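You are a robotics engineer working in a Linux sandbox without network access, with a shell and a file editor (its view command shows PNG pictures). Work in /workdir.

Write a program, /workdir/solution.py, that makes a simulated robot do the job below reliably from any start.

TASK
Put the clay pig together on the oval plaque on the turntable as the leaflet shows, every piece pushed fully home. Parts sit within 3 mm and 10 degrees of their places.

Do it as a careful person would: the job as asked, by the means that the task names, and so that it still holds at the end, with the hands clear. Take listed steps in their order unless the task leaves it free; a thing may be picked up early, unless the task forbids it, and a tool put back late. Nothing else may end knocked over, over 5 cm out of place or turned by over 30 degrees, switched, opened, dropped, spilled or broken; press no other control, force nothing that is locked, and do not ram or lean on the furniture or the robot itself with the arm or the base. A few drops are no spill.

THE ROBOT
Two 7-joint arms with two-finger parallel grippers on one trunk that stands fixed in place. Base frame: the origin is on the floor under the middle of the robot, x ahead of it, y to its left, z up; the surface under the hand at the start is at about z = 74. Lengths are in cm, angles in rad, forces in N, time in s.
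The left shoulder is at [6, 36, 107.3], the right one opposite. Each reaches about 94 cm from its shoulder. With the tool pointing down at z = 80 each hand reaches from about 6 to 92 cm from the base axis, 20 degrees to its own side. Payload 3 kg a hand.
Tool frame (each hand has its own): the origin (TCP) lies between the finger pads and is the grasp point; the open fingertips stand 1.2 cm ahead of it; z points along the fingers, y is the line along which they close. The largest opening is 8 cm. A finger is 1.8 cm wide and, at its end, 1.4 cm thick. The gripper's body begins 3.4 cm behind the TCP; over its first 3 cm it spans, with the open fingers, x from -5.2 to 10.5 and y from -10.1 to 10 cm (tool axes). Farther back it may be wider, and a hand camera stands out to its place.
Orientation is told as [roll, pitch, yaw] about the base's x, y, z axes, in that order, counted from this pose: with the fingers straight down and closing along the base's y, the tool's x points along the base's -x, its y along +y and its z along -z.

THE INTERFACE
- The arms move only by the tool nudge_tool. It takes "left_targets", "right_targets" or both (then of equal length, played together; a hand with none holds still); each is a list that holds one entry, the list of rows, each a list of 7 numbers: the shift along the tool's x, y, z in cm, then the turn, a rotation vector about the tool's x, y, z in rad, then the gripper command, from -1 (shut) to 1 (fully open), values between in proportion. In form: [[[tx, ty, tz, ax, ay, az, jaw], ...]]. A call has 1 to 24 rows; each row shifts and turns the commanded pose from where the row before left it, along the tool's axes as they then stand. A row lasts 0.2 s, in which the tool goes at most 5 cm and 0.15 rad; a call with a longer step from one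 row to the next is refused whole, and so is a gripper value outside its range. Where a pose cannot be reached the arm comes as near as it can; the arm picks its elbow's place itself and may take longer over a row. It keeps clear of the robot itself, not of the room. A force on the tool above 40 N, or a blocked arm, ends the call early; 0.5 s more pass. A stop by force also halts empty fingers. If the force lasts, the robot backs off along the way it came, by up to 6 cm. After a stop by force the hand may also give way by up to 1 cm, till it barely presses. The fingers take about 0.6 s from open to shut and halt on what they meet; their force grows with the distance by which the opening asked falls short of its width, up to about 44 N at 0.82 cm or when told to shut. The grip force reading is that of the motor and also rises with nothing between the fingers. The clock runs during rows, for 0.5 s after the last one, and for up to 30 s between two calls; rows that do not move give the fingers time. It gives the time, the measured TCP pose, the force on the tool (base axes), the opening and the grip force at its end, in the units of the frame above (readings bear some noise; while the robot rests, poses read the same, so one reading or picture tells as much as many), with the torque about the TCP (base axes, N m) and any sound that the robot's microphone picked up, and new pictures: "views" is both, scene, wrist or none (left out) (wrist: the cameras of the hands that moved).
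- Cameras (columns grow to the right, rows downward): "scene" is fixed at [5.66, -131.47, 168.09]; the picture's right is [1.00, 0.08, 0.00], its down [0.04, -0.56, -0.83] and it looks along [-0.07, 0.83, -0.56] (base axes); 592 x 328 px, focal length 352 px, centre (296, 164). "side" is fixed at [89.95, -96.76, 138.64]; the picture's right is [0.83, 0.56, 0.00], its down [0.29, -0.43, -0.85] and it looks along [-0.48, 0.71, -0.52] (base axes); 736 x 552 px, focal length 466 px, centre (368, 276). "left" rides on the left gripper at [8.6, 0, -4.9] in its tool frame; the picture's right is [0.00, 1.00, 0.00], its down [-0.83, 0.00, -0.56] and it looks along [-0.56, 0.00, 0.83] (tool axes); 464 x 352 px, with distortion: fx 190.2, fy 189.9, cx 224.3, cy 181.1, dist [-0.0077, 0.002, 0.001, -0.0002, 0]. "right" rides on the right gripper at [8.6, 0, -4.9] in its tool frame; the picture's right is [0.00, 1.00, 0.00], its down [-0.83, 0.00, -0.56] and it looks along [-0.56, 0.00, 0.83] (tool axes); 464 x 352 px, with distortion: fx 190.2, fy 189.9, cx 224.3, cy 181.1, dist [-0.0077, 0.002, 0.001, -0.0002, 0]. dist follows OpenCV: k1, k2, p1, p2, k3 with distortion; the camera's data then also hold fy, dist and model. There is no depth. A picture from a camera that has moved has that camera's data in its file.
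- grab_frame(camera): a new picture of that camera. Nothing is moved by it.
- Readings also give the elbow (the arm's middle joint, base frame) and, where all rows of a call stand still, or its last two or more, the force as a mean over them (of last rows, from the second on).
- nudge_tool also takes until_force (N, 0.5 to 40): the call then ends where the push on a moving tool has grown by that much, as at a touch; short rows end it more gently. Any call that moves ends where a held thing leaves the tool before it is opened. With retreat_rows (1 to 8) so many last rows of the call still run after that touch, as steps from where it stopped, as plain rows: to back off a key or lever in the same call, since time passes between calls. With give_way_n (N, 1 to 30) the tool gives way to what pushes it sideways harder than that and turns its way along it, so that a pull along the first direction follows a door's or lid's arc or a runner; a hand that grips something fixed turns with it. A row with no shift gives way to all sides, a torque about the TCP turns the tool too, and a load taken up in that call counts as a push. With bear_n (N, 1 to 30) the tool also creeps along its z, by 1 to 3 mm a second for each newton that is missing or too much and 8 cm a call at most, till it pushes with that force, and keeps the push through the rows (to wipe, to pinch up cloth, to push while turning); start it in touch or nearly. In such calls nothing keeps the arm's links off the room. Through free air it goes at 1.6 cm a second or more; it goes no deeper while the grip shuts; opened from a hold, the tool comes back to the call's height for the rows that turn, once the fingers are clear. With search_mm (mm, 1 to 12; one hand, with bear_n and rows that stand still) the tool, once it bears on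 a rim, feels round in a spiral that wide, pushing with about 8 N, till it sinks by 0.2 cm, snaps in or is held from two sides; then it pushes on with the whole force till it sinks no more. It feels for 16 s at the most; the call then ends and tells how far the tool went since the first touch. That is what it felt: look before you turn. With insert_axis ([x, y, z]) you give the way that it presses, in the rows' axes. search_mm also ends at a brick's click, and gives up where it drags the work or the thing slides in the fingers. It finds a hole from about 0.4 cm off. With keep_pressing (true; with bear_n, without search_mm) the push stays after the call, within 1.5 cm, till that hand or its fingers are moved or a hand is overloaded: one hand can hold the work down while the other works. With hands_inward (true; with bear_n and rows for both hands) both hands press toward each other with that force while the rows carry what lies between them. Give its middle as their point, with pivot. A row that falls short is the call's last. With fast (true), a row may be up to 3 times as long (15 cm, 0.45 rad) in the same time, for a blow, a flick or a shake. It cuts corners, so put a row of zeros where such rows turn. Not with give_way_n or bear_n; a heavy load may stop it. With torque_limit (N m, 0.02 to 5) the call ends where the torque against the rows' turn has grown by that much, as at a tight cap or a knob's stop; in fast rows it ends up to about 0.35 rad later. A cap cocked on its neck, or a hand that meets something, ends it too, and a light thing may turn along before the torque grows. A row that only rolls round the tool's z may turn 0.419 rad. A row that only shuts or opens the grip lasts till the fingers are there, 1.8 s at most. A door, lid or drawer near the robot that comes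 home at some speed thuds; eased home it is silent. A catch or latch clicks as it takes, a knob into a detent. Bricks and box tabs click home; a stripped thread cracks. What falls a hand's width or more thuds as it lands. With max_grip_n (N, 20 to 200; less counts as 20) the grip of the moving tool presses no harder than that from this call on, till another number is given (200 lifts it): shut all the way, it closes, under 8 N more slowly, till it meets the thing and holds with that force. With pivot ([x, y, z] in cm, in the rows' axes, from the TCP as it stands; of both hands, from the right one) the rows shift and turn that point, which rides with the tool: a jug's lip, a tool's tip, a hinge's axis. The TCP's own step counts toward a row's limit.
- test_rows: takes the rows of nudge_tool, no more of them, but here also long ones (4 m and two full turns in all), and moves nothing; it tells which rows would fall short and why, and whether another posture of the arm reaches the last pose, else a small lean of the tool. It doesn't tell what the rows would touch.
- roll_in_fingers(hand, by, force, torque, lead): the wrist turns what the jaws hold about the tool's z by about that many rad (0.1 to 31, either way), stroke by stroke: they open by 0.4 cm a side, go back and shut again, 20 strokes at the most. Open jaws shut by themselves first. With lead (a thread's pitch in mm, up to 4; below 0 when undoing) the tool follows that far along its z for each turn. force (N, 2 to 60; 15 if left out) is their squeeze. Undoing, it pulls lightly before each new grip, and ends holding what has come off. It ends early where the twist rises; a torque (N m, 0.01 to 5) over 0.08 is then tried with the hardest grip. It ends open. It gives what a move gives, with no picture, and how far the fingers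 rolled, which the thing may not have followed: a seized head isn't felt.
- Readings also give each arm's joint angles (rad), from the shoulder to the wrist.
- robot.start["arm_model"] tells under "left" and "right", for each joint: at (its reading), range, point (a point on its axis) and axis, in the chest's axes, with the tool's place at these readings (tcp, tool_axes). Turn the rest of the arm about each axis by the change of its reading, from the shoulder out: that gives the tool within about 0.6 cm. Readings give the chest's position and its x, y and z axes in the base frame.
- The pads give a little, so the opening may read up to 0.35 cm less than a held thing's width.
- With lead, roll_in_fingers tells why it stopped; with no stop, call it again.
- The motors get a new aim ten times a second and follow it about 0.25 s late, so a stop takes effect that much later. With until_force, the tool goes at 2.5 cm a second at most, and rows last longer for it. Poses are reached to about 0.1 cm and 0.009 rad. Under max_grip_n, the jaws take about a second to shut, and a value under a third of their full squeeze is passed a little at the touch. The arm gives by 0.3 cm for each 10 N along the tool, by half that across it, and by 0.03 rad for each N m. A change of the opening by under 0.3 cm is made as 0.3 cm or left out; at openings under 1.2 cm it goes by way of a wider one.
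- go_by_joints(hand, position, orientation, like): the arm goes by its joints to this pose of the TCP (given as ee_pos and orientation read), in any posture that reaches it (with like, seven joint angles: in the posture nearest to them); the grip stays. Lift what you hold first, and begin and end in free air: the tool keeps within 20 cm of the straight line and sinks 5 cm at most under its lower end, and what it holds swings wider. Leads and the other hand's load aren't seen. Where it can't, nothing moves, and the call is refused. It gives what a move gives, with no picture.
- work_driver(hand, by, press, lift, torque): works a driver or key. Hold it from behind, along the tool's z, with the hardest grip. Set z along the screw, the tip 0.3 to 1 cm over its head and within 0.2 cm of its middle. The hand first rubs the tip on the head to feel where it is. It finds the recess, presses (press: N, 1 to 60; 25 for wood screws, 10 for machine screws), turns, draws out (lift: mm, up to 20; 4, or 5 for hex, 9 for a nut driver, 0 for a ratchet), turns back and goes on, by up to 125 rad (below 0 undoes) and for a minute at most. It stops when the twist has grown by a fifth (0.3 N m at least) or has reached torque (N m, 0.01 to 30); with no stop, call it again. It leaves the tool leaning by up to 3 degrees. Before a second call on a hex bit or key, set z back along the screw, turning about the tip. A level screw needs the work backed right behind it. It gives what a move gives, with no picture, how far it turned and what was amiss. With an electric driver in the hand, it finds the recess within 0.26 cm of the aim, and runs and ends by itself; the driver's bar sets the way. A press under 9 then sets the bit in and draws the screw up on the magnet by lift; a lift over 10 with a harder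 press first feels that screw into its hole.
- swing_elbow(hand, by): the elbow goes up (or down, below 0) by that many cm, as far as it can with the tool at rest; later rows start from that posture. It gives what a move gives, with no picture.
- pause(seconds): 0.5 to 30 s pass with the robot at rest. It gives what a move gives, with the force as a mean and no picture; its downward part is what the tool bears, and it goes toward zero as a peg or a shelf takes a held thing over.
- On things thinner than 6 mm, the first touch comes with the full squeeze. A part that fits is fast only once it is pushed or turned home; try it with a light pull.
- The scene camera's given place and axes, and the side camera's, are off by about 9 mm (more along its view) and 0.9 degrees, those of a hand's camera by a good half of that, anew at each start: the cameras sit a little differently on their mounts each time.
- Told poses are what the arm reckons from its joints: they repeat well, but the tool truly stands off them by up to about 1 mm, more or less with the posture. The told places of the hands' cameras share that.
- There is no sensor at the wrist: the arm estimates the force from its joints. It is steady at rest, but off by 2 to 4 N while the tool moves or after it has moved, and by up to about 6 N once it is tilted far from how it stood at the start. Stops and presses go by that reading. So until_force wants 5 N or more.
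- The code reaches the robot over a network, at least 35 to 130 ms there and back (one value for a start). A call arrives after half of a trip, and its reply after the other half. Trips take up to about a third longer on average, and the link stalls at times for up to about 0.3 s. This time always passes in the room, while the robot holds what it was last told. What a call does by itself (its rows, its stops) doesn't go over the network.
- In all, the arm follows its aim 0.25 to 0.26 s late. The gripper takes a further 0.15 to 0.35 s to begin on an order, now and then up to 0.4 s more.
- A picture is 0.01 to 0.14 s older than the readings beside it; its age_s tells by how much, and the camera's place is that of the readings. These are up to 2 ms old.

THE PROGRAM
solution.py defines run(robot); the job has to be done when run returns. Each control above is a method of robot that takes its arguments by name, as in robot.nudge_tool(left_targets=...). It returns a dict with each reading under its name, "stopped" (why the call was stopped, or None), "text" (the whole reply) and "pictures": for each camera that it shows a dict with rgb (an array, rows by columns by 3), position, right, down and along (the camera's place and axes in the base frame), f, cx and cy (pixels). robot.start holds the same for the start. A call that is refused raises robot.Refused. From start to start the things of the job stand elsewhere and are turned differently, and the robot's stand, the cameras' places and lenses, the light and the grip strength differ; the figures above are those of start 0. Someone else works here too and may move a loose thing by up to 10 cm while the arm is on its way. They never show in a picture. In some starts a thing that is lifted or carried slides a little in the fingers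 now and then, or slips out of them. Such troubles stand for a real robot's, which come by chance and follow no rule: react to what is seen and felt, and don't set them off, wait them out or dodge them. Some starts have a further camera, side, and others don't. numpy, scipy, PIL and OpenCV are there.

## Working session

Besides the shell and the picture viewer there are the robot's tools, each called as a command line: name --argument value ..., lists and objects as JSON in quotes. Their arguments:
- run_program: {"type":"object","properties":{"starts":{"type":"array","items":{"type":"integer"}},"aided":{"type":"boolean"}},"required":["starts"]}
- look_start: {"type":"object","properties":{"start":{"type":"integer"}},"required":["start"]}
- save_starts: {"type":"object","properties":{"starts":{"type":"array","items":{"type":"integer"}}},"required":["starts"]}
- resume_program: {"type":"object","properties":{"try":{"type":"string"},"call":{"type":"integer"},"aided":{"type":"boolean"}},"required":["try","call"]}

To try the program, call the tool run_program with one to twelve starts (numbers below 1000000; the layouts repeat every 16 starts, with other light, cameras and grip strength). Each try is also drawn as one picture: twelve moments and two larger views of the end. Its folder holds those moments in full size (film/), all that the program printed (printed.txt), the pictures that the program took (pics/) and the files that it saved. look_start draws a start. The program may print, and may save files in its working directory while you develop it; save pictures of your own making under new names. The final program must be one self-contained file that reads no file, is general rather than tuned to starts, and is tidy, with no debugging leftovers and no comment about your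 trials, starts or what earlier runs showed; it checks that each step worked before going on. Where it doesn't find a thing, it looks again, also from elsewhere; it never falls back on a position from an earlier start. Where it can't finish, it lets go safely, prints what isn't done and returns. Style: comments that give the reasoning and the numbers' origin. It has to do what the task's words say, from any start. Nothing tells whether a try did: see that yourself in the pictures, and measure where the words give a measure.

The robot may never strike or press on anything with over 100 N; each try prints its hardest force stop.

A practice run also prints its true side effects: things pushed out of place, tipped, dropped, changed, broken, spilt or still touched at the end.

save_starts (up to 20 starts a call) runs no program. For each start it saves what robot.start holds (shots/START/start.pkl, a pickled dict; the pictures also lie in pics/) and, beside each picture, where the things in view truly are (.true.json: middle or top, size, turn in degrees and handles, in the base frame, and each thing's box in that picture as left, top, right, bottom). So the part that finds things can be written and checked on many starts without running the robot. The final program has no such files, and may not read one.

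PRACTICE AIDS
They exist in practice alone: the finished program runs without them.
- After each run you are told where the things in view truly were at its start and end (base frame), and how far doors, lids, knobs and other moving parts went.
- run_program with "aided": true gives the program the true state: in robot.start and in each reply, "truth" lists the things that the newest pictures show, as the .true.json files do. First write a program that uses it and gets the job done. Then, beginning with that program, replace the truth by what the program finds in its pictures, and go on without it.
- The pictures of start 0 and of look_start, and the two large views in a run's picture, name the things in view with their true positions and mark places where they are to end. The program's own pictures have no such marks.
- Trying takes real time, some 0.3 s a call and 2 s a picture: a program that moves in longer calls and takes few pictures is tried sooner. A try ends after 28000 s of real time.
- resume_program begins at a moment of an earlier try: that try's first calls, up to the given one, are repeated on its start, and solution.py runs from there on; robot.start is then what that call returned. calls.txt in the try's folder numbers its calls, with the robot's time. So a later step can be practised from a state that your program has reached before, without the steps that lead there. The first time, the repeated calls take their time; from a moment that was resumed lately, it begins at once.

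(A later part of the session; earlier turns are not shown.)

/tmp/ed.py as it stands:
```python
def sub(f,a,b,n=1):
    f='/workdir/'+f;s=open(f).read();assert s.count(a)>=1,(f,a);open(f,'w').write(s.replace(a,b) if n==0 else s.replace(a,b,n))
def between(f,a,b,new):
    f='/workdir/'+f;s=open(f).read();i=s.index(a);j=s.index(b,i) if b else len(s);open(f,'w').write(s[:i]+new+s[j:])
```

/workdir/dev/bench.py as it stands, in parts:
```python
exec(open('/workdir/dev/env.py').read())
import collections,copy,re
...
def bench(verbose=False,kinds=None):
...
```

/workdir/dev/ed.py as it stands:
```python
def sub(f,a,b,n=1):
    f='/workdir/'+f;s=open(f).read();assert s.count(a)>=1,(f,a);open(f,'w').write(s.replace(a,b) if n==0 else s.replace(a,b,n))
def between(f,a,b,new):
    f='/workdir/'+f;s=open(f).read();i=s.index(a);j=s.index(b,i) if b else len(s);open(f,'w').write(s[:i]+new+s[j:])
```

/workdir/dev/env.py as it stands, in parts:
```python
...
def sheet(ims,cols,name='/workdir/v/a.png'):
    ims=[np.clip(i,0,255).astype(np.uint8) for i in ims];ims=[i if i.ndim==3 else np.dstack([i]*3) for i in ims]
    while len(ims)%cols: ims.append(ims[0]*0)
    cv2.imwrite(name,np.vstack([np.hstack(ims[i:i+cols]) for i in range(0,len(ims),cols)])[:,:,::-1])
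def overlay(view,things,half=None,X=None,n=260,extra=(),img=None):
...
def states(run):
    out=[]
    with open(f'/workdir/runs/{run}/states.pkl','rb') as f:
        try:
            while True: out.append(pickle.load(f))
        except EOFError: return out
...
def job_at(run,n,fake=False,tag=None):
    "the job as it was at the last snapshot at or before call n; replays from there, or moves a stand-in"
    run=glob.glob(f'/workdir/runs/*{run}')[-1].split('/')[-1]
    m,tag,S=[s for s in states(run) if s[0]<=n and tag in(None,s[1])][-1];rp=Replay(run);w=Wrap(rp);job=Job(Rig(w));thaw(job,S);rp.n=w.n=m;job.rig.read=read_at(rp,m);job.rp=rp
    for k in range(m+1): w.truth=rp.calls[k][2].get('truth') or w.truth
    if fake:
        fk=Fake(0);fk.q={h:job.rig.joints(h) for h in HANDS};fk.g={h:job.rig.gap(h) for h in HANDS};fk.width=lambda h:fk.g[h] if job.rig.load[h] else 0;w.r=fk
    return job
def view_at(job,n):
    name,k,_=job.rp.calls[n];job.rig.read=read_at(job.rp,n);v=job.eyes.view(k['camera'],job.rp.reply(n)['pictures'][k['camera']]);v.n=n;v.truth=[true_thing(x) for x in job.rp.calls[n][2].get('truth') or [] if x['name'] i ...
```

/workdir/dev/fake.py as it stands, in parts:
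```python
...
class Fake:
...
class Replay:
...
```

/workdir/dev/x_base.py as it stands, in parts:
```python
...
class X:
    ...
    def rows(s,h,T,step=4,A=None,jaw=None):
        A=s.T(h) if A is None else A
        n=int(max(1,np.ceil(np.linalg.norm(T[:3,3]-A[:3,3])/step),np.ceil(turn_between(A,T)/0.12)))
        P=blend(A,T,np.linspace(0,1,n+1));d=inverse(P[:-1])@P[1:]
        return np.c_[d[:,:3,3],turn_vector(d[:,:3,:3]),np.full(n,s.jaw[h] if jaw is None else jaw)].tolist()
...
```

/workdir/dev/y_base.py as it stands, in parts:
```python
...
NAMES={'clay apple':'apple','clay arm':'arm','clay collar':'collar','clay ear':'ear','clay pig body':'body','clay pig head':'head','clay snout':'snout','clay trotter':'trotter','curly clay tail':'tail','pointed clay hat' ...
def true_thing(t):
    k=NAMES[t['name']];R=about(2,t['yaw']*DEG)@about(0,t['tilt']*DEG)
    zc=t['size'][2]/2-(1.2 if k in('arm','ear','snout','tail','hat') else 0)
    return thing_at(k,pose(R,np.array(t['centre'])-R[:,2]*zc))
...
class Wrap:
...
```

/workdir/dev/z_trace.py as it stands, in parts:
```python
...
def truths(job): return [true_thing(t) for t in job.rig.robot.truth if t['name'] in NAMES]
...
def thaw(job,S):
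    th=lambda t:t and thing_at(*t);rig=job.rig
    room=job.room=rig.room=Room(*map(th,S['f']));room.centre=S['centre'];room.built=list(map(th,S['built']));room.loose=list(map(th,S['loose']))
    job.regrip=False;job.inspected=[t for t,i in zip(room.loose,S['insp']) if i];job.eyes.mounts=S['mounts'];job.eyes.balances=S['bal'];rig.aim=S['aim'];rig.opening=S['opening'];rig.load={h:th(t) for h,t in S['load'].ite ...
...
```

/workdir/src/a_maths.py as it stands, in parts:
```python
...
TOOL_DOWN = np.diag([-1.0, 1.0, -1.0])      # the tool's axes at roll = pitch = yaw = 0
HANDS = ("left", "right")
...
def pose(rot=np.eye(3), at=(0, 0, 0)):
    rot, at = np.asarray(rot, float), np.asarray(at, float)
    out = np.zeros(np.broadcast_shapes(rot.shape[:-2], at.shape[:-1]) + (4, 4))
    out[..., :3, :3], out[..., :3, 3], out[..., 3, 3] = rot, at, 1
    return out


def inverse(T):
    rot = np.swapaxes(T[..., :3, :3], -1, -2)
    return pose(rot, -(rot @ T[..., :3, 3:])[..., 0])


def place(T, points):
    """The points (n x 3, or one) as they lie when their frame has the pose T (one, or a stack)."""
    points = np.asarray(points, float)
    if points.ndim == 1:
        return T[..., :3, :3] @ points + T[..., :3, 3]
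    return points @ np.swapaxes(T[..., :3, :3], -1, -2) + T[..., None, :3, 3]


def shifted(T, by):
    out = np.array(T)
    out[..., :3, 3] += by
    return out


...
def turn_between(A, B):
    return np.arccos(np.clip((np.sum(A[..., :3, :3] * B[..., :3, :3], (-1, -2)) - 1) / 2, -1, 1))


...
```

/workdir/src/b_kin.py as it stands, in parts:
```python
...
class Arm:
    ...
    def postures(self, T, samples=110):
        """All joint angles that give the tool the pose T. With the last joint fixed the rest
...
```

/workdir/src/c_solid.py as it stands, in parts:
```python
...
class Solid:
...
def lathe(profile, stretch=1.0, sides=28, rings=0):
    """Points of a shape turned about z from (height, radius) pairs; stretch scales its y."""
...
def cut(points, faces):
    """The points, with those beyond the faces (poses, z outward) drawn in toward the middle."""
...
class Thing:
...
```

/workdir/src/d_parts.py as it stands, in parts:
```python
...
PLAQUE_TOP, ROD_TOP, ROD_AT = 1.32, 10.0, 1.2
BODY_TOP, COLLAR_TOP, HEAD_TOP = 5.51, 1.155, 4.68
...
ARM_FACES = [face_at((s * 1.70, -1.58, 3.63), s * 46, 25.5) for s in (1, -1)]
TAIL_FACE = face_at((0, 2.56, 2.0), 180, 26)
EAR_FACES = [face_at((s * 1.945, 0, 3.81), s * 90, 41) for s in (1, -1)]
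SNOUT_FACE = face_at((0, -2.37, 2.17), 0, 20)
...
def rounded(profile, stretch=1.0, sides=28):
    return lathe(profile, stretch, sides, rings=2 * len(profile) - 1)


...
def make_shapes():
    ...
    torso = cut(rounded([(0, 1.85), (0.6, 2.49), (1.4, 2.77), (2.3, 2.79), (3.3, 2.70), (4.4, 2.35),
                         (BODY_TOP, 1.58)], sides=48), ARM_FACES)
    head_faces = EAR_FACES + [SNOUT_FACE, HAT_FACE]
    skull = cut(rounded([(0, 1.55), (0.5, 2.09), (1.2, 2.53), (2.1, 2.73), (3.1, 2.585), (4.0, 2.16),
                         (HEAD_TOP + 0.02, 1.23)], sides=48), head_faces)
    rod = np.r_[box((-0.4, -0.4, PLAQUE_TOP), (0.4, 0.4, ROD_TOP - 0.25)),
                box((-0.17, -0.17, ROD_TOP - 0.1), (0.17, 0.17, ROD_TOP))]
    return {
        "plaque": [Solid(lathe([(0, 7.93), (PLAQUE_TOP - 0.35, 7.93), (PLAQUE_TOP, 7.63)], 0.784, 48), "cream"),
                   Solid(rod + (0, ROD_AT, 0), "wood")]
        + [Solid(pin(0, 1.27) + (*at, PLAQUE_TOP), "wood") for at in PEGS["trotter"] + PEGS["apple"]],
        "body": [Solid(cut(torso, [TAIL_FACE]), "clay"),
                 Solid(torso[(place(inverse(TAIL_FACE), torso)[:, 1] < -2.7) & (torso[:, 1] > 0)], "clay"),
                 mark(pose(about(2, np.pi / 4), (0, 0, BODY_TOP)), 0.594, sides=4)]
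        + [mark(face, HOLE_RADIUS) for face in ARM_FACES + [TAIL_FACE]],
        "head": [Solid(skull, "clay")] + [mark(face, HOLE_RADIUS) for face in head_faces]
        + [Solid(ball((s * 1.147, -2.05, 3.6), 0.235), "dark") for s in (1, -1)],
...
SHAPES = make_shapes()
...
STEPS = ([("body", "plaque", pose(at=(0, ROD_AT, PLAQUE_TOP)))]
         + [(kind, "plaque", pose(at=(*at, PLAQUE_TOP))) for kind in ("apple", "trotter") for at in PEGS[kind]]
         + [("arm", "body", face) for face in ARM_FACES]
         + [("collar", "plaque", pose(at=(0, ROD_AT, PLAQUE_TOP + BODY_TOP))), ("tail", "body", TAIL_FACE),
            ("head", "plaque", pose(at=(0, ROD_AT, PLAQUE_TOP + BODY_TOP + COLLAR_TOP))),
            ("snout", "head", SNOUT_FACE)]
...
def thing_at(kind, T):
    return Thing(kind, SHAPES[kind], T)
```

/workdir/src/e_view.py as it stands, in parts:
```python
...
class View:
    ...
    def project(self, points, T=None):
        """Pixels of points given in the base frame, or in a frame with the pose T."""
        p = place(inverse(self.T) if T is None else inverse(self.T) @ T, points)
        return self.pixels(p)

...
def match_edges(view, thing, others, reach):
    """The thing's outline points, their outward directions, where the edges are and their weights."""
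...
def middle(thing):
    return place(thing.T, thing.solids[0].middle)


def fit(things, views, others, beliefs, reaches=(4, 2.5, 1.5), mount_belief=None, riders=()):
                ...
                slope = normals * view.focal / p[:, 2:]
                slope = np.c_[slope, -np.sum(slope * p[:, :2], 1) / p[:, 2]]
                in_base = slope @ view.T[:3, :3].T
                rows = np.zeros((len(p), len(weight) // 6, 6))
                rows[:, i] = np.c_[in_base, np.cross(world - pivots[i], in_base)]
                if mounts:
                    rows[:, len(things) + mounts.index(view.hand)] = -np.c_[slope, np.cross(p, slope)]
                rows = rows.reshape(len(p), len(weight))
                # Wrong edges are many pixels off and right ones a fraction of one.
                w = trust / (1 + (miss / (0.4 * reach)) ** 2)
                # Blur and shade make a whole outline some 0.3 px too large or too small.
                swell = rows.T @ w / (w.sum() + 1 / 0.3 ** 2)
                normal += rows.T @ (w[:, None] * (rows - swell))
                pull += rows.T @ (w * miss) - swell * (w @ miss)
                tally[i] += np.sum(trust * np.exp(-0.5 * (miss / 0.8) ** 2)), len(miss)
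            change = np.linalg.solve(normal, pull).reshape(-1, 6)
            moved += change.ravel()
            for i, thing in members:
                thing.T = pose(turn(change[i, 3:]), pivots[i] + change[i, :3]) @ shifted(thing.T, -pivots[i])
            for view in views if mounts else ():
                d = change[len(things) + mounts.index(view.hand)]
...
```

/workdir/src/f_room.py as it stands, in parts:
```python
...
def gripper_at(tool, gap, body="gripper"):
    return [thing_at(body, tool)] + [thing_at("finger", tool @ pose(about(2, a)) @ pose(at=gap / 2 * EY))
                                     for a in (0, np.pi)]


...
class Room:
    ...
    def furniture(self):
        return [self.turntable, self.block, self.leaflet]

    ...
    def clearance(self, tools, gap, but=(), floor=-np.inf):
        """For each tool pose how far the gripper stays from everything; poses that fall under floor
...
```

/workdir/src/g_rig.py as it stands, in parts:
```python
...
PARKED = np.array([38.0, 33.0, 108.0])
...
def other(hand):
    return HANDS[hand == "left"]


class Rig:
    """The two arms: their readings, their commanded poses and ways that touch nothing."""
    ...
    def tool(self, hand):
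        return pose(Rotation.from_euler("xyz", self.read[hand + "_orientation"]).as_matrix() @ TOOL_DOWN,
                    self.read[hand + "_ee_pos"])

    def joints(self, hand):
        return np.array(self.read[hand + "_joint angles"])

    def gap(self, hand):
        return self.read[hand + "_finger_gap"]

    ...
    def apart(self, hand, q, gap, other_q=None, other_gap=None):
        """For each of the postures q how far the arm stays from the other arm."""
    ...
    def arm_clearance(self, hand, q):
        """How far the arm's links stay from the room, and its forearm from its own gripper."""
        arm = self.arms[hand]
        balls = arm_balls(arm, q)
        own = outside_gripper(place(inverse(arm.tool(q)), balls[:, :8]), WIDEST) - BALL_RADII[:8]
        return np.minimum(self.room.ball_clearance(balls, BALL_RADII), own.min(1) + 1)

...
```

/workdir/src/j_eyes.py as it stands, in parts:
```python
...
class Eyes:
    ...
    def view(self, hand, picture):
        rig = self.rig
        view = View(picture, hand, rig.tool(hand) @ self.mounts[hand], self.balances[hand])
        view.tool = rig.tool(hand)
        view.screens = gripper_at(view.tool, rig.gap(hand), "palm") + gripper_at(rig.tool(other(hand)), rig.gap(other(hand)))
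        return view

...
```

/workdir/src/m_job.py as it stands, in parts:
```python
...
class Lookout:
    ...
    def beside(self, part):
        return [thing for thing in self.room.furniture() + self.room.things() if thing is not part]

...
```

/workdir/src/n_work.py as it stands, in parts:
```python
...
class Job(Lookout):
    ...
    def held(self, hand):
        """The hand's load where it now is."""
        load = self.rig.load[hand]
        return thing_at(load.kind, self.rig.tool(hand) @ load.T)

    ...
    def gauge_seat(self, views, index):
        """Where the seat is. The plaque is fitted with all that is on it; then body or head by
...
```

```bash
cd /workdir && python3 - <<'EOF'
exec(open('/workdir/dev/ed.py').read())
sub('src/e_view.py','''                # Wrong edges are many pixels off and right ones a fraction of one.
                w = trust / (1 + (miss / (0.4 * reach)) ** 2)
                # Blur and shade make a whole outline some 0.3 px too large or too small.
                swell = rows.T @ w / (w.sum() + 1 / 0.3 ** 2)
''','''                # Wrong edges are many pixels off and right ones a fraction of one. Over 12 px to the cm,
                # more and finer pixels tell no more, since the shapes are only good to 0.4 mm.
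                scale = view.scale(pivots[i])
                w = trust / (1 + (miss / (0.4 * reach)) ** 2) / (1 + (scale / 12) ** 3)
                # That, and 0.3 px for blur and shade, may make a whole outline too large or too small.
                swell = rows.T @ w / (w.sum() + 1 / (0.3 ** 2 + (0.04 * scale) ** 2))
''')
EOF
cat > /tmp/f.py <<'EOF'
__name__='x';exec(open('/workdir/dev/bench.py').read())
w=Wrap(Fake(0));job=Job(Rig(w));ims=[];RES=[]
for o in B:
    i=o['i']
    if STEPS[i][0]!='trotter' or len(o['seq'])<2: continue
    thaw(job,copy.deepcopy(o['state']));rig=job.rig;hand=[h for h in HANDS if rig.load[h]][0]
    for m,read,V,tr in o['seq'][:2]:
        rig.read=read;w.truth=tr;W=[]
        for v in V:
            v=copy.copy(v);v.rgb=v.rgb.astype(np.float32);v.screens=gripper_at(v.tool,rig.gap(v.hand),'palm')+gripper_at(rig.tool(other(v.hand)),rig.gap(other(v.hand)));W.append(v)
        G=job.gauge_seat(W,i);tt=truths(job);pl=[t for t in tt if t.kind=='plaque'][0];part=job.held(hand);t=min([t for t in tt if t.kind=='trotter'],key=lambda t:np.linalg.norm(middle(t)-middle(part)))
        c=place(inverse(pl.T),middle(t));part.T=shifted(part.T,place(job.room.plaque.T,c)-middle(part))
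        v=W[0];pts,n,e,trs=match_edges(v,part,job.beside(part),3);miss=np.sum((e-v.project(pts,part.T))*n,1)/v.scale(middle(part))*10
        RES+=[(np.degrees(np.arctan2(b[1],abs(b[0]))),a,*p) for a,b,p,q in zip(miss,n,pts,trs) if q>.5]
    if len(ims)<8: ims+=[overlay(v,[part],2.2,middle(part),300,extra=job.beside(part)) for v in W]
RES=np.array(RES)
for lo in range(-90,90,20):
    k=(RES[:,0]>=lo)&(RES[:,0]<lo+20)
    if k.any(): print(lo,k.sum(),np.median(RES[k,1:],0))
sheet(ims,4)
EOF
python3 /tmp/f.py
```

```text
-90 150 [1.2  0.05 1.34 0.18]
-70 118 [ 1.16 -0.28  1.21  0.18]
-50 190 [1.08 0.7  0.95 0.33]
-30 181 [ 0.86 -0.95  0.7   0.65]
-10 7 [0.91 1.17 0.37 1.15]
10 94 [ 0.2  -0.93 -0.37  1.67]
30 204 [-0.47 -0.63 -0.7   1.73]
50 153 [-0.48 -0.28 -0.95  1.9 ]
70 163 [-0.46 -0.01 -1.14  1.9 ]
```

View /workdir/v/a.png

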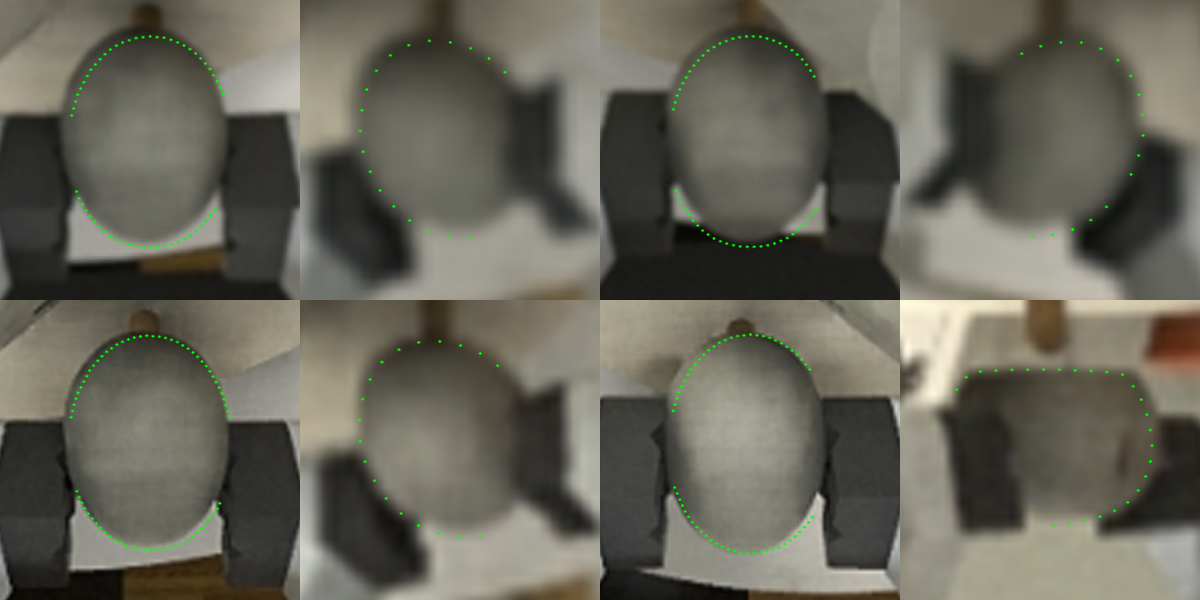

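```bash
cd /workdir && cat > dev/shape_data.py <<'EOF'
exec(open('/workdir/dev/env.py').read())
out=[]
for run in sys.argv[1:]:
    S=states(run);rp=Replay(run);w=Wrap(rp);job=Job(Rig(w));job.rp=rp;seen=[]
    for n,c in enumerate(rp.calls):
        if c[0]!='grab_frame' or n<S[0][0]: continue
        thaw(job,[s for s in S if s[0]<=n][-1][2]);v=view_at(job,n)
        if any(np.linalg.norm(T[:3,3]-v.T[:3,3])<1.5 and turn_between(T,v.T)<.1 and n-m<60 for m,T in seen): continue
        seen.append((n,v.T));raw=[t for t in c[2]['truth'] if t['name'] in NAMES];v.rgb=v.rgb.astype(np.float16);v.screens=[(s.kind,s.solids,s.T) for s in v.screens];v.truth=None
        out.append((run,n,v,[(t['tilt'],true_thing(t).kind,true_thing(t).T) for t in raw],[(t.kind,t.T) for t in job.room.furniture()]))
pickle.dump(out,open('/tmp/shape.pkl','wb'));print(len(out))
EOF
python3 dev/shape_data.py 017_start{1,2,6,7} ; cat > dev/shape_fit.py <<'EOF'
exec(open('/workdir/dev/env.py').read())
D=pickle.load(open('/tmp/shape.pkl','rb'))
for d in D: d[2].screens=[Thing(*s) for s in d[2].screens]
PROF={'trotter':([(0, 0.9), (0.4, 1.12), (0.9, 1.21), (1.4, 1.15), (1.9, 0.86), (2.12, 0.42),(2.2, 0.03)],1.364),
'apple':([(0, 0.86), (0.4, 1.09), (1.0, 1.29), (1.6, 1.32), (2.16, 1.1), (2.43, 0.6),(2.5, 0.05)],1),
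'collar':([(0, 1.79), (0.58, 2.1), (COLLAR_TOP, 1.875)],1),
'arm':([(0, 0.70), (0.7, 0.83), (1.5, 0.865), (2.1, 0.83), (2.69, 0.68), (2.94, 0.35),(3.04, 0.03)],1),
'ear':([(0, 0.856), (0.4, 1.02), (0.9, 1.09), (1.5, 0.99), (2.1, 0.67), (2.72, 0.17)],.55),
'snout':([(0, 1.04), (0.73, 1.146), (1.46, 1.01)],1),
'hat':([(0, 0.90), (0.5, 0.90), (1.1, 0.85), (1.7, 0.70), (2.4, 0.45)],1),
'body':([(0, 1.85), (0.6, 2.49), (1.4, 2.77), (2.3, 2.79), (3.3, 2.70), (4.4, 2.35),(BODY_TOP, 1.58)],1),
'head':([(0, 1.55), (0.5, 2.09), (1.2, 2.53), (2.1, 2.73), (3.1, 2.585), (4.0, 2.16),(HEAD_TOP + 0.02, 1.23)],1),
'plaque':([(0, 7.93), (PLAQUE_TOP - 0.35, 7.93), (PLAQUE_TOP, 7.63)],.784)}
FAC={'body':ARM_FACES+[TAIL_FACE],'head':EAR_FACES+[SNOUT_FACE]}
for kind in sys.argv[1:]:
  prof,st=np.array(PROF[kind][0],float),PROF[kind][1];K=len(prof);col=SHAPES[kind][0].colour
  for it in range(3):
    P=rounded(prof,st,48 if kind in('body','head') else 28) if kind!='plaque' else lathe(prof,st,48);SHAPES[kind][0]=Solid(cut(P,FAC.get(kind,[])),col)
    N=np.zeros((2*K+2,)*2);b=np.zeros(2*K+2);nv=0;ss=[]
    for run,n,v,tr,fu in D:
        if not any(k==kind for _,k,_ in tr): continue
        things=[thing_at(k,T) for _,k,T in tr];v.rgb=v.rgb.astype(np.float32)
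        for (tilt,k,T),t in zip(tr,things):
            sc=v.scale(middle(t))
            if k!=kind or sc<(8 if kind!='plaque' else 5) or (kind in('trotter','body','head') and 4<tilt<176) or (kind=='ear' and abs(tilt-90)>4): continue
            others=[x for x in things if x is not t]+[thing_at(*f) for f in fu];t.solids=SHAPES[kind][:1]
            pts,nn,e,trs=match_edges(v,t,others,2.5)
            if len(pts)<25: continue
            miss=np.sum((e-v.project(pts,t.T))*nn,1);p=place(inverse(v.T)@t.T,pts);sl=nn*v.focal/p[:,2:];sl=np.c_[sl,-np.sum(sl*p[:,:2],1)/p[:,2]]@(inverse(v.T)@t.T)[:3,:3]
            H=np.array([np.interp(pts[:,2],prof[:,0],np.eye(K)[j]) for j in range(K)]).T;rho=np.maximum(np.hypot(pts[:,0],pts[:,1]/st),.02)
            J=np.c_[H*(np.sum(sl[:,:2]*pts[:,:2],1)/rho)[:,None],H*sl[:,2:],sl[:,1]*pts[:,1]/st,np.ones(len(pts))]
            for F in FAC.get(kind,[]): trs=trs*(place(inverse(F),pts)[:,2]<-.1)
            Q=sl;w=trs/(1+(miss/1.5)**2)
            for _ in range(3):
                q=np.linalg.solve(Q.T@(w[:,None]*Q)+np.eye(3)/.06**2,Q.T@(w*miss));r=miss-Q@q;w=trs/(1+(r/.8)**2)/(1+(sc/12)**2)
            C=J.T@(w[:,None]*Q);Mi=np.linalg.inv(Q.T@(w[:,None]*Q)+np.eye(3)/.06**2)
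            N+=J.T@(w[:,None]*J)-C@Mi@C.T;b+=J.T@(w*miss)-C@Mi@Q.T@(w*miss);nv+=1;ss+=list(np.abs(r[trs>.5])/sc*10)
        v.rgb=v.rgb.astype(np.float16)
    zs=np.full(K,1e-4)
    if kind in('trotter','apple','arm','ear'): zs[-3:]=.02
    sig=np.r_[np.full(K,.02),zs,.01 if st!=1 else 1e-5,.1]
    if prof[-1,1]<.1: sig[K-1]=1e-4
    x=np.linalg.solve(N+np.diag(1/sig**2),b);prof[:,1]+=x[:K];prof[:,0]+=x[K:2*K];st+=x[-2]
    print(kind,nv,f'med {np.median(ss):.2f} swell {x[-1]:.2f} st {st:.3f}',[tuple(map(float,p)) for p in prof.round(2)] if it==2 else '')
EOF
export OPENBLAS_NUM_THREADS=1; (python3 dev/shape_fit.py trotter collar arm ear snout > /tmp/o1 & python3 dev/shape_fit.py apple hat body head plaque >/tmp/o2; wait); cat /tmp/o1 /tmp/o2
```

```text
303
trotter 166 med 0.30 swell -0.03 st 1.354 
trotter 166 med 0.23 swell -0.07 st 1.348 
trotter 167 med 0.21 swell -0.09 st 1.345 [(-0.0, 0.97), (0.4, 1.18), (0.9, 1.23), (1.4, 1.16), (1.93, 0.88), (2.15, 0.43), (2.2, 0.03)]
collar 66 med 0.16 swell -0.15 st 1.000 
collar 67 med 0.17 swell -0.17 st 1.004 
collar 67 med 0.17 swell -0.17 st 1.007 [(0.0, 1.83), (0.58, 2.11), (1.15, 1.86)]
arm 94 med 0.24 swell -0.18 st 1.000 
arm 94 med 0.25 swell -0.20 st 1.005 
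arm 95 med 0.26 swell -0.21 st 1.010 [(-0.0, 0.7), (0.7, 0.84), (1.5, 0.87), (2.1, 0.84), (2.67, 0.71), (2.93, 0.34), (2.98, 0.03)]
ear 52 med 0.34 swell -0.27 st 0.544 
ear 52 med 0.30 swell -0.25 st 0.539 
ear 52 med 0.27 swell -0.23 st 0.534 [(-0.0, 0.86), (0.4, 1.01), (0.9, 1.07), (1.49, 0.97), (2.09, 0.65), (2.7, 0.16)]
snout 53 med 0.22 swell -0.06 st 1.000 
snout 52 med 0.21 swell -0.05 st 1.002 
snout 52 med 0.21 swell -0.04 st 1.003 [(-0.0, 1.01), (0.73, 1.13), (1.46, 1.02)]
apple 70 med 0.19 swell -0.07 st 1.000 
apple 70 med 0.14 swell -0.10 st 1.003 
apple 70 med 0.14 swell -0.10 st 1.003 [(0.0, 0.79), (0.4, 1.11), (1.0, 1.3), (1.6, 1.31), (2.16, 1.15), (2.45, 0.62), (2.5, 0.05)]
hat 29 med 0.19 swell 0.03 st 1.000 
hat 28 med 0.17 swell 0.01 st 1.000 
hat 28 med 0.16 swell 0.01 st 0.999 [(0.0, 0.88), (0.5, 0.92), (1.1, 0.86), (1.7, 0.71), (2.4, 0.45)]
body 105 med 0.22 swell 0.08 st 1.000 
body 105 med 0.21 swell 0.03 st 1.006 
body 105 med 0.20 swell 0.01 st 1.010 [(-0.0, 1.87), (0.6, 2.48), (1.4, 2.78), (2.3, 2.8), (3.3, 2.71), (4.4, 2.38), (5.51, 1.59)]
head 66 med 0.25 swell -0.06 st 1.000 
head 67 med 0.22 swell -0.14 st 1.006 
head 67 med 0.20 swell -0.16 st 1.007 [(0.0, 1.53), (0.5, 2.18), (1.2, 2.6), (2.1, 2.75), (3.1, 2.59), (4.0, 2.12), (4.7, 1.22)]
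plaque 122 med 0.42 swell 0.06 st 0.782 
plaque 121 med 0.41 swell 0.05 st 0.781 
plaque 121 med 0.40 swell 0.04 st 0.780 [(0.0, 7.93), (0.97, 7.98), (1.32, 7.75)]
```

```bash
cd /workdir && python3 - <<'EOF'
exec(open('/workdir/dev/ed.py').read())
f='src/d_parts.py'
sub(f,'''[(0, 0.9), (0.4, 1.12), (0.9, 1.21), (1.4, 1.15), (1.9, 0.86), (2.12, 0.42),
                                   (2.2, 0.03)], 1.364)''','''[(0, 0.98), (0.4, 1.18), (0.9, 1.225), (1.4, 1.155), (1.93, 0.87), (2.15, 0.43),
                                   (2.2, 0.03)], 1.345)''')
sub(f,'[(0, 1.79), (0.58, 2.1), (COLLAR_TOP, 1.875)]','[(0, 1.83), (0.58, 2.11), (COLLAR_TOP, 1.86)]')
sub(f,'''(2.69, 0.68), (2.94, 0.35),
                               (3.04, 0.03)]''','''(2.67, 0.70), (2.93, 0.34),
                               (2.98, 0.03)]''')
sub(f,'''[(0, 0.856), (0.4, 1.02), (0.9, 1.09), (1.5, 0.99), (2.1, 0.67), (2.72, 0.17)],
                              0.55)''','''[(0, 0.86), (0.4, 1.01), (0.9, 1.07), (1.5, 0.97), (2.1, 0.65), (2.7, 0.16)],
                              0.54)''')
sub(f,'[(0, 1.04), (0.73, 1.146), (1.46, 1.01)]','[(0, 1.01), (0.73, 1.135), (1.46, 1.02)]')
sub(f,'[(0, 0.86), (0.4, 1.09), (1.0, 1.29), (1.6, 1.32), (2.16, 1.1), (2.43, 0.6),','[(0, 0.79), (0.4, 1.11), (1.0, 1.3), (1.6, 1.31), (2.16, 1.14), (2.45, 0.62),')
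sub(f,'[(0, 0.90), (0.5, 0.90), (1.1, 0.85), (1.7, 0.70), (2.4, 0.45)]','[(0, 0.88), (0.5, 0.92), (1.1, 0.86), (1.7, 0.71), (2.4, 0.45)]')
sub(f,'[(0, 1.85), (0.6, 2.49), (1.4, 2.77), (2.3, 2.79), (3.3, 2.70), (4.4, 2.35),','[(0, 1.88), (0.6, 2.49), (1.4, 2.79), (2.3, 2.81), (3.3, 2.72), (4.4, 2.39),')
sub(f,'[(0, 1.55), (0.5, 2.09), (1.2, 2.53), (2.1, 2.73), (3.1, 2.585), (4.0, 2.16),','[(0, 1.53), (0.5, 2.18), (1.2, 2.6), (2.1, 2.75), (3.1, 2.59), (4.0, 2.12),')
sub(f,'[(0, 7.93), (PLAQUE_TOP - 0.35, 7.93), (PLAQUE_TOP, 7.63)], 0.784','[(0, 7.93), (PLAQUE_TOP - 0.35, 7.98), (PLAQUE_TOP, 7.75)], 0.78')
EOF
cat > /tmp/e.py <<'EOF'
__name__='x';exec(open('/workdir/dev/bench.py').read())
B=[o for o in B if not(o['run'][-1]=='9' and o['seq'][0][0]>700 or o['run'][-1]=='3' and o['seq'][0][0]>490 or o['seq'][0][0]==324)]
for o in B: o['seq']=o['seq'][:2]
exec(sys.argv[1])
EOF
export OPENBLAS_NUM_THREADS=1; (python3 /tmp/e.py "bench()" & python3 /tmp/e.py "bench(True,['trotter','tail'])"; wait)
```

```text
start1 142 trotter 20  [-0.3  1.2 -0.6] [-0.8  1.2 -0.1]
start1 233 trotter 27  [ 0.1  0.5 -0.6] [-0.6  0.4 -0.8]
start2 142 trotter 22  [-0.   1.   0.2] [-0.6  0.2 -0.4]
start2 335 trotter 128  [-1.3  0.5 -0.6] [-1.1 -0.3 -0.3]
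start2 560 tail 93  [-0.9  1.4 -0.1] [-0.1  1.4  0.4]
start3 156 trotter 17  [ 0.  -0.3 -1.1] [-0.1 -0.2 -0.8]
start3 243 trotter 19  [0.7 1.  0.2] [ 0.2  0.7 -0.2]
start3 423 tail 78  [-2.2  0.8  0.2] [-2.2  0.1  0.2]
start6 161 trotter 21  [0.1 1.1 0.1] [-0.3  0.9 -0. ]
start6 265 trotter 131  [0.8 1.4 0.5] [ 0.4  0.8 -0.2]
start6 329 trotter 133  [ 0.2  0.7 -0.6] [-0.3  0.7 -0.1]
start6 540 tail 96  [ 0.3 -0.3  0. ] [ 1.6 -0.4 -0.6]
start9 162 trotter 22  [ 0.5  0.3 -0.5] [ 0.9 -0.3 -0.8]
start9 406 trotter 132  [-0.  -0.  -0.9] [-0.6  0.2 -1. ]
start9 609 tail 117  [-0.9  0.3  0.9] [-0.9 -0.3  0.5]
trotter:0.9/1.4 tail:1.6/2.2 | all 1.13 z 0.52
body:0.6/1.0 apple:0.5/0.7 trotter:0.9/1.4 arm:0.7/1.5 collar:0.7/1.1 tail:1.6/2.2 head:1.2/1.4 snout:0.8/0.8 ear:0.8/0.8 hat:1.1/1.1 | all 0.89 z 0.64
```

```bash
cd /workdir && cat src/b_kin.py; grep Refused runs/017_start*/log.txt | sort | uniq -c | cut -c1-330; cat > /tmp/g.py <<'EOF'
exec(open('/workdir/dev/env.py').read())
for run,n in(('017_start1',251),('017_start2',717),('017_start7',94)):
    job=job_at(run,n,fake=True,tag='advance');rig=job.rig
    for h in HANDS:
        q=rig.joints(h)[None];T=pose(TOOL_DOWN, PARKED * [1, rig.arms[h].side, 1]);c=rig.postures(h,T)
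        print(run,h,rig.tool(h)[:3,3],rig.tool(h)[:3,2],q[0],'clear',job.room.clearance(rig.arms[h].tool(q),rig.gap(h)),rig.arm_clearance(h,q),rig.apart(h,q,rig.gap(h)),'park',c[0],rig.apart(h,c,rig.gap(h))[:3])
EOF
python3 /tmp/g.py
```

```text
# ----------------------------------------------------------------------------------------------
# The arms' kinematics. The lengths are those of robot.start["arm_model"] with all joints at zero,
# where the arm stands straight up and its joints turn about z, y, z, y, z, y, z.
# ----------------------------------------------------------------------------------------------
UPPER_ARM = np.array([8.25, 0, 31.6])       # shoulder to elbow
FOREARM = np.array([-8.25, 0, 38.4])        # elbow to wrist
WRIST_TO_TCP = np.array([-8.8, 0, 20.7])
JOINT_MARGIN = 0.12                         # kept from each joint's end, so that short moves still fit


class Arm:
    def __init__(self, hand, start):
        model = start["arm_model"][hand]
        self.hand = hand
        self.side = 1 if hand == "left" else -1
        self.shoulder = np.add(start["chest position"], model["point"][0])
        self.sign = np.where(np.arange(7) % 2, 1, np.sign(model["axis"][0][2]))
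        self.low, self.high = np.array(model["range"]).T

    def links(self, q):
        """The frames of the elbow, the forearm's end, the wrist and the tool, for joint angles q."""
        a = np.asarray(q) * self.sign
        upper = about(2, a[..., 0]) @ about(1, a[..., 1]) @ about(2, a[..., 2])
        lower = upper @ about(1, a[..., 3])
        twisted = lower @ about(2, a[..., 4])
        wrist = twisted @ about(1, a[..., 5])
        elbow_at = self.shoulder + upper @ UPPER_ARM
        wrist_at = elbow_at + lower @ FOREARM
        return (pose(lower, elbow_at), pose(twisted, wrist_at), pose(wrist, wrist_at),
                pose(wrist @ about(2, a[..., 6]), wrist_at + wrist @ WRIST_TO_TCP))

    def tool(self, q):
        return self.links(q)[3]

    def postures(self, T, samples=110):
        """All joint angles that give the tool the pose T. With the last joint fixed the rest
        follows in closed form, so that joint is stepped through its range."""
        last = np.linspace(self.low[6], self.high[6], samples) * self.sign[6]
        wrist = T[:3, :3] @ about(2, -last)
        reach = T[:3, 3] - wrist @ WRIST_TO_TCP - self.shoulder
        upper, fore = np.linalg.norm(UPPER_ARM), np.linalg.norm(FOREARM)
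        cosine = (np.sum(reach ** 2, 1) - upper ** 2 - fore ** 2) / (2 * upper * fore)
        bend = (np.arccos(np.clip(cosine, -1, 1)) + np.arctan2(UPPER_ARM[0], UPPER_ARM[2])
                - np.arctan2(FOREARM[0], FOREARM[2]))
        in_forearm = about(1, -bend) @ UPPER_ARM + FOREARM
        in_wrist = np.einsum("nji,nj->ni", wrist, reach)
        sine = -in_wrist[:, 1] / np.minimum(in_forearm[:, 0], -1e-6)
        keep = np.flatnonzero((np.abs(cosine) < 0.985) & (np.abs(sine) < 1))   # never quite stretched
        twist = np.arcsin(sine[keep])
        twist, keep = np.r_[twist, wrap(np.pi - twist)], np.r_[keep, keep]
        nod = wrap(np.arctan2(in_forearm[keep, 0] * np.cos(twist), in_forearm[keep, 2])
                   - np.arctan2(in_wrist[keep, 0], in_wrist[keep, 2]))
        r = wrist[keep] @ about(1, -nod) @ about(2, -twist) @ about(1, -bend[keep])
        lean = np.arccos(np.clip(r[:, 2, 2], -1, 1))
        first, third = np.arctan2(r[:, 1, 2], r[:, 0, 2]), np.arctan2(r[:, 2, 1], -r[:, 2, 0])
        rest = np.c_[bend[keep], twist, nod, last[keep]]
        q = np.r_[np.c_[first, lean, third, rest],
                  np.c_[wrap(first + np.pi), -lean, wrap(third + np.pi), rest]] * self.sign
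        return q[np.all((q > self.low + JOINT_MARGIN) & (q < self.high - JOINT_MARGIN), 1)]

    def awkwardness(self, q):
        """Small for an elbow that stands up over the line from shoulder to wrist, for an arm that is
        not stretched and for joints far from their ends."""
        room = np.minimum(q - self.low, self.high - q)
        return (0.5 * q[..., 0] ** 2 + 0.8 * q[..., 2] ** 2 + 0.3 * q[..., 4] ** 2
                + 6 * np.sum(np.maximum(0.5 - room, 0) ** 2, -1)
                + 6 * np.maximum(1.15 - q[..., 3], 0) ** 2)

    def follow(self, q, poses):
        """Joint angles along a run of tool poses when each step moves the joints least, as the
        robot's own straight moves roughly do; None where that leaves the joints' ranges."""
        out = []
        for T in poses:
            for _ in range(8):
                near = self.tool(q + np.r_[np.zeros((1, 7)), 1e-4 * np.eye(7)])
                miss = np.c_[(T[:3, 3] - near[:, :3, 3]) / 30,
                             turn_vector(T[:3, :3] @ np.swapaxes(near[:, :3, :3], 1, 2))]
                if np.linalg.norm(miss[0]) < 1e-3:
                    break
                slope = (miss[0] - miss[1:]).T / 1e-4
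                q = q + slope.T @ np.linalg.solve(slope @ slope.T + 1e-4 * np.eye(6), miss[0])
            else:
                return None
            if np.any(q < self.low + 0.03) or np.any(q > self.high - 0.03) or q[3] < 0.7:
                return None
            out.append(q)
        return np.array(out)


      1 runs/017_start1/log.txt:Refused go_by_joints {'hand': 'right', 'position': [13.8, -24.61, 103.36], 'orientation': [1.31, -0.87, -2.35], 'like': [-0.22, 0.96, 1.88, 2.75, -0.51, 2.44, -1.97]} it found no way there; nothing moved
      1 runs/017_start1/log.txt:Refused go_by_joints {'hand': 'right', 'position': [21.05, -22.03, 104.62], 'orientation': [0.0, -1.08, -0.52], 'like': [-0.28, 1.59, 2.17, 2.88, -0.93, 2.82, -3.07]} it found no way there; nothing moved
     12 runs/017_start7/log.txt:Refused go_by_joints {'hand': 'right', 'position': [16.28, 34.04, 112.69], 'orientation': [1.09, -1.12, -1.21], 'like': [-0.63, -1.44, 1.52, 1.39, 0.13, 1.22, 1.82]} it found no way there; nothing moved
      1 runs/017_start7/log.txt:Refused go_by_joints {'hand': 'right', 'position': [35.08, 3.1, 95.92], 'orientation': [-0.0, -1.08, -0.52], 'like': [-0.47, -1.24, 1.7, 2.39, 0.23, 0.8, 1.55]} it found no way there; nothing moved
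      1 runs/017_start9/log.txt:Refused go_by_joints {'hand': 'left', 'position': [39.12, -3.81, 90.74], 'orientation': [0.0, -1.08, 0.52], 'like': [-0.65, -1.27, 1.83, 2.31, 0.24, 0.69, 1.6]} it found no way there; nothing moved
017_start1 left [51.03 -7.55 87.17] [ 0.02 -0.   -1.  ] [ 0.41  0.53  0.38  1.93 -0.29  0.73 -2.21] clear [1.29] [6.02] [2.56] park [-0.1  -0.75  0.18  2.71  0.13  1.18 -0.02] [12.73 12.73 12.73]
017_start1 right [ 63.31  -0.57 101.55] [-0.41 -0.23 -0.88] [ 0.46  0.93  0.19  0.75 -0.12  1.96 -3.06] clear [2.] [5.52] [2.56] park [-0.02 -0.74  0.1   2.71  0.07  1.17  0.03] [6.96 6.96 6.96]
017_start2 left [43.59 -9.69 97.83] [ 0.88 -0.   -0.47] [-0.74 -1.03  1.72  2.39 -0.17  0.11  1.51] clear [2.] [10.06] [1.82] park [-0.1  -0.75  0.18  2.71  0.13  1.18 -0.02] [6.11 6.11 6.11]
017_start2 right [53.6  -8.72 92.94] [-0.22 -0.86 -0.46] [ 0.56  0.77  0.24  1.42 -0.66  1.98 -2.4 ] clear [1.98] [6.62] [1.82] park [ 0.07 -0.74  0.02  2.71  0.01  1.17  0.08] [3.18 3.18 3.18]
017_start7 left [61.16  4.67 96.15] [ 0.    0.82 -0.57] [ 0.73  0.8   0.01  1.24 -0.68  1.8  -0.72] clear [2.] [2.72] [4.17] park [ 0.07 -0.74  0.02  2.71  0.01  1.17  0.08] [-3.76 -3.76 -3.76]
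017_start7 right [45.15 11.58 95.4 ] [ 0.44 -0.76 -0.47] [-1.13 -1.49  1.68  1.48  0.4   1.54  1.66] clear [2.] [4.3] [4.17] park [-0.02 -0.74  0.1   2.71  0.07  1.17  0.03] [4.13 4.13 4.13]
```

```bash
cd /workdir && cat src/f_room.py
```

```text
# ----------------------------------------------------------------------------------------------
# What the arms have to keep clear of
# ----------------------------------------------------------------------------------------------
TABLE_Z, BOARD_Z, BLOCK_Z, PLATE_Z = 74.0, 74.9, 76.7, 80.9
BOARD_HALF = np.array([16.0, 45.0])         # the ware board, with the turntable in its middle
PLATE_RADIUS, PLATE_THICKNESS, FOOT_RADIUS = 14.0, 1.2, 9.0
BLOCK_HALF = 8.5
BLOCK_HOLES = [(x, y) for x in (-6, 6) for y in (-6, 0, 6)] + [(0, 0)]
WALL_Y = 61.0                               # from the turntable's middle
LEAFLET_SIZE, LEAFLET_SLOPE = (42.0, 29.7), 60 * DEG    # an A3 sheet
TABLE_FRONT, TABLE_BACK, TABLE_END = -20.5, 36.0, -55.0     # the part of it that is in reach

# The origins lie in the middles of the plate's and the block's tops and of the leaflet's lower edge.
# Solids of the colour "vague" only hide things: the turntable's foot and the leaflet's stand.
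SHAPES["turntable"] = [Solid(lathe([(-PLATE_THICKNESS, PLATE_RADIUS), (0, PLATE_RADIUS)], sides=72), "white"),
                       Solid(lathe([(BOARD_Z - PLATE_Z, FOOT_RADIUS), (-PLATE_THICKNESS, FOOT_RADIUS)]), "vague")]
SHAPES["block"] = ([Solid(box((-BLOCK_HALF, -BLOCK_HALF, BOARD_Z - BLOCK_Z), (BLOCK_HALF, BLOCK_HALF, 0)), "wood")]
                   + [mark(pose(at=(x, y, 0)), HOLE_RADIUS) for x, y in BLOCK_HOLES])
SHAPES["leaflet"] = [Solid(box((0, y, low), (0.1, y + LEAFLET_SIZE[0] / 3, high)), "paper")
                     for y in LEAFLET_SIZE[0] * (np.arange(3) / 3 - 0.5)
                     for low, high in ((0, 10), (10, LEAFLET_SIZE[1]))]
SHAPES["leaflet"].append(Solid([(x, y * LEAFLET_SIZE[0], z) for y in (-0.5, 0.5)
                                for x, z in ((0.2, 0), (0.2, LEAFLET_SIZE[1]), (19, 11))], "vague"))

# Boxes (low and high corner) in the tool's frame; those of the palm have 3 mm to spare. A finger's
# y counts from its pad, and it thickens from 1.4 cm at the tip to 2.6 cm at the root.
FINGER = np.array([[(-0.9, 0, 0.2), (0.9, 1.6, 1.2)], [(-0.95, 0, -1.4), (0.95, 2.1, 0.2)],
                   [(-1.1, 0, -3.4), (1.1, 2.7, -1.4)]], np.float32)
PALM = np.array([[(-2.4, -10.6, -5.5), (2.4, 10.6, -3.15)], [(-3.0, -10.6, -8), (3.0, 10.6, -5.5)],
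                 [(-3.5, -10.6, -12.6), (3.5, 10.6, -8)], [(-5.5, -2.2, -9.8), (-2, 2.2, -4.2)],
                 [(6.9, -2.2, -8.9), (11.5, 2.2, -4.7)], [(3, -1.2, -10.6), (7.5, 1.2, -6.8)]], np.float32)
# Balls (x, y, z, radius) round the right arm, in the four frames of Arm.links. The left is its mirror image.
ARM_BALLS = [np.array(balls, float) for balls in (
    [(0, 5.5, 0, 6.3), (0, -5.5, 0, 6.3), (-6, 0, 5, 6.5), (-8.25, 0, 11, 6.2), (-8.25, 0, 17, 6)],
    [(0, 5, -17, 5), (0, 8, -11, 4), (0, 9, -6, 4), (0, 8.2, 0, 5.5), (0, 2, 0, 5.6)],
    [(-8.8, 0, -3.5, 5.2), (-8.8, 0, 2, 5.2), (-4, 0, 0, 5.8)],
    [(0, 0, -14, 4.6), (0, -6, -13, 3.0), (0, 6, -13, 3.0)])]
BALL_RADII = np.concatenate(ARM_BALLS)[:, 3] + 1.0
SHAPES["finger"] = [Solid(box(low - 0.1, high + 0.1), "vague") for low, high in FINGER]
SHAPES["gripper"] = [Solid(box(low, high), "vague") for low, high in PALM]
SHAPES["palm"] = SHAPES["gripper"][:1]      # all that its own camera can see of it


def gripper_at(tool, gap, body="gripper"):
    return [thing_at(body, tool)] + [thing_at("finger", tool @ pose(about(2, a)) @ pose(at=gap / 2 * EY))
                                     for a in (0, np.pi)]


def box_skin(boxes, spacing):
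    points = []
    for low, high in boxes:
        axes = [np.linspace(a, b, int((b - a) / spacing) + 2) for a, b in zip(low, high)]
        grid = np.stack(np.meshgrid(*axes), -1).reshape(-1, 3)
        points.append(grid[np.any(np.isclose(grid, low) | np.isclose(grid, high), 1)])
    return np.concatenate(points).astype(np.float32)


FINGER_SKIN, PALM_SKIN = box_skin(FINGER, 1.0), box_skin(PALM, 2.2)


def gripper_skin(gap):
    finger = FINGER_SKIN + np.float32([0, gap / 2, 0])
    return np.r_[finger, finger * np.float32([1, -1, 1]), PALM_SKIN]


def outside_box(x, y, z, low, high):
    """How far points lie outside a box, along the axis on which they are farthest out."""
    return np.maximum(np.maximum(np.maximum(low[0] - x, x - high[0]), np.maximum(low[1] - y, y - high[1])),
                      np.maximum(low[2] - z, z - high[2]))


def outside_gripper(points, gap, fingers=True):
    """The same for the whole gripper, of points in the tool's frame."""
    x, y, z = points[..., 0], np.abs(points[..., 1]), points[..., 2]
    boxes = list(PALM) + list(FINGER + np.float32([0, gap / 2, 0])) * fingers
    return np.minimum.reduce([outside_box(x, y, z, *corners) for corners in boxes])


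def arm_balls(arm, q):
    return np.concatenate([place(frame, balls[:, :3] * (1, arm.sign[0], 1))
                           for frame, balls in zip(arm.links(q), ARM_BALLS)], -2)


def skin(thing):
    """Points on the thing, in its own frame."""
    return np.concatenate([solid.skin for solid in thing.solids if solid.colour != "dark"])


def clearance_to(thing, tools, gap, fingers=True, enough=2.0):
    """For each tool pose how far the gripper stays from the thing, up to enough."""
    points, out = skin(thing), np.full(len(tools), enough)
    centre = (points.min(0) + points.max(0)) / 2
    local = (inverse(tools) @ thing.T).astype(np.float32)
    rough = outside_gripper(place(local, centre), gap, fingers) - np.linalg.norm(points - centre, axis=1).max()
    near = np.flatnonzero(rough < enough)
    for some in np.array_split(near, len(near) * len(points) // 100000 + 1) if len(near) else ():
        out[some] = np.minimum(outside_gripper(place(local[some], points), gap, fingers).min(1), enough)
    return out


class Room:
    """The furniture and the kit."""

    def __init__(self, turntable, block, leaflet, plaque):
        self.turntable, self.block, self.leaflet, self.plaque = turntable, block, leaflet, plaque
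        self.centre = turntable.T[:2, 3].copy()     # of the board: where the turntable stood at first
        self.built, self.loose = [], []

    def slide_turntable(self, by):
        for thing in [self.turntable, self.plaque] + self.built:
            thing.T = shifted(thing.T, by)

    def beyond_plate(self, points):
        """How far the points lie outside the plate's rim, seen from above."""
        x, y = np.float32(self.turntable.T[:2, 3])
        return np.hypot(points[..., 0] - x, points[..., 1] - y) - PLATE_RADIUS

    def furniture(self):
        return [self.turntable, self.block, self.leaflet]

    def things(self):
        return [self.plaque] + self.built + self.loose

    def floor(self, points, inset=0.0):
        """The height of the top that lies under the points, of which each counts that much smaller."""
        flat = points[..., :2] - self.centre
        on_block = np.abs(place(inverse(self.block.T), points)[..., :2]).max(-1) < BLOCK_HALF - inset
        return np.where(on_block, BLOCK_Z, np.where(np.all(np.abs(flat) < BOARD_HALF - inset, -1), BOARD_Z, TABLE_Z))

    def on_table(self, points):
        x, y = np.moveaxis(points[..., :2] - self.centre, -1, 0)
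        return (x > TABLE_FRONT) & (x < TABLE_BACK) & (y > TABLE_END) & (y < WALL_Y)

    def distance(self, points):
        """How far the points are from the furniture."""
        x, y, z = np.moveaxis(points, -1, 0)
        beyond = self.beyond_plate(points)
        half = LEAFLET_SIZE[0] / 2 + 0.5        # the leaflet and its stand, with 0.5 cm to spare
        boxes = [(np.eye(4), np.r_[self.centre - BOARD_HALF, 0], np.r_[self.centre + BOARD_HALF, BOARD_Z]),
                 (self.block.T, (-BLOCK_HALF, -BLOCK_HALF, -9), (BLOCK_HALF, BLOCK_HALF, 0)),
                 (self.leaflet.T, (-0.5, -half, -1), (25, half, LEAFLET_SIZE[1] + 0.5))]
        return np.minimum.reduce(
            [z - TABLE_Z, np.float32(self.centre[1] + WALL_Y) - y,
             np.maximum(beyond - 0.2, np.abs(z - PLATE_Z + PLATE_THICKNESS / 2) - PLATE_THICKNESS / 2),
             np.maximum(beyond + PLATE_RADIUS - FOOT_RADIUS, z - PLATE_Z)]
            + [outside_box(*np.moveaxis(place(inverse(T).astype(np.float32), points), -1, 0),
                           np.float32(low), np.float32(high)) for T, low, high in boxes])

    def clearance(self, tools, gap, but=(), floor=-np.inf):
        """For each tool pose how far the gripper stays from everything; poses that fall under floor
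        are not looked at further."""
        points, out = gripper_skin(gap), np.zeros(len(tools))
        for i in range(0, len(tools), 200):
            out[i:i + 200] = self.distance(place(tools[i:i + 200].astype(np.float32), points)).min(1)
        for thing in self.things():
            alive = out > floor
            if thing not in but and alive.any():
                out[alive] = np.minimum(out[alive], clearance_to(thing, tools[alive], gap))
        return out

    def ball_clearance(self, centres, radii):
        """The same for sets of balls, of which the last axis but one runs through a set."""
        out = self.distance(centres)
        bounds = [place(thing.T, solid.points) for thing in self.things() for solid in thing.solids
                  if solid.colour != "dark"]
        if bounds:
            low, high = np.array([(p.min(0), p.max(0)) for p in bounds]).swapaxes(0, 1)
            beyond = np.maximum(np.maximum(low - centres[..., None, :], centres[..., None, :] - high), 0)
            out = np.minimum(out, np.linalg.norm(beyond, axis=-1).min(-1))
        return (out - radii).min(-1)
```

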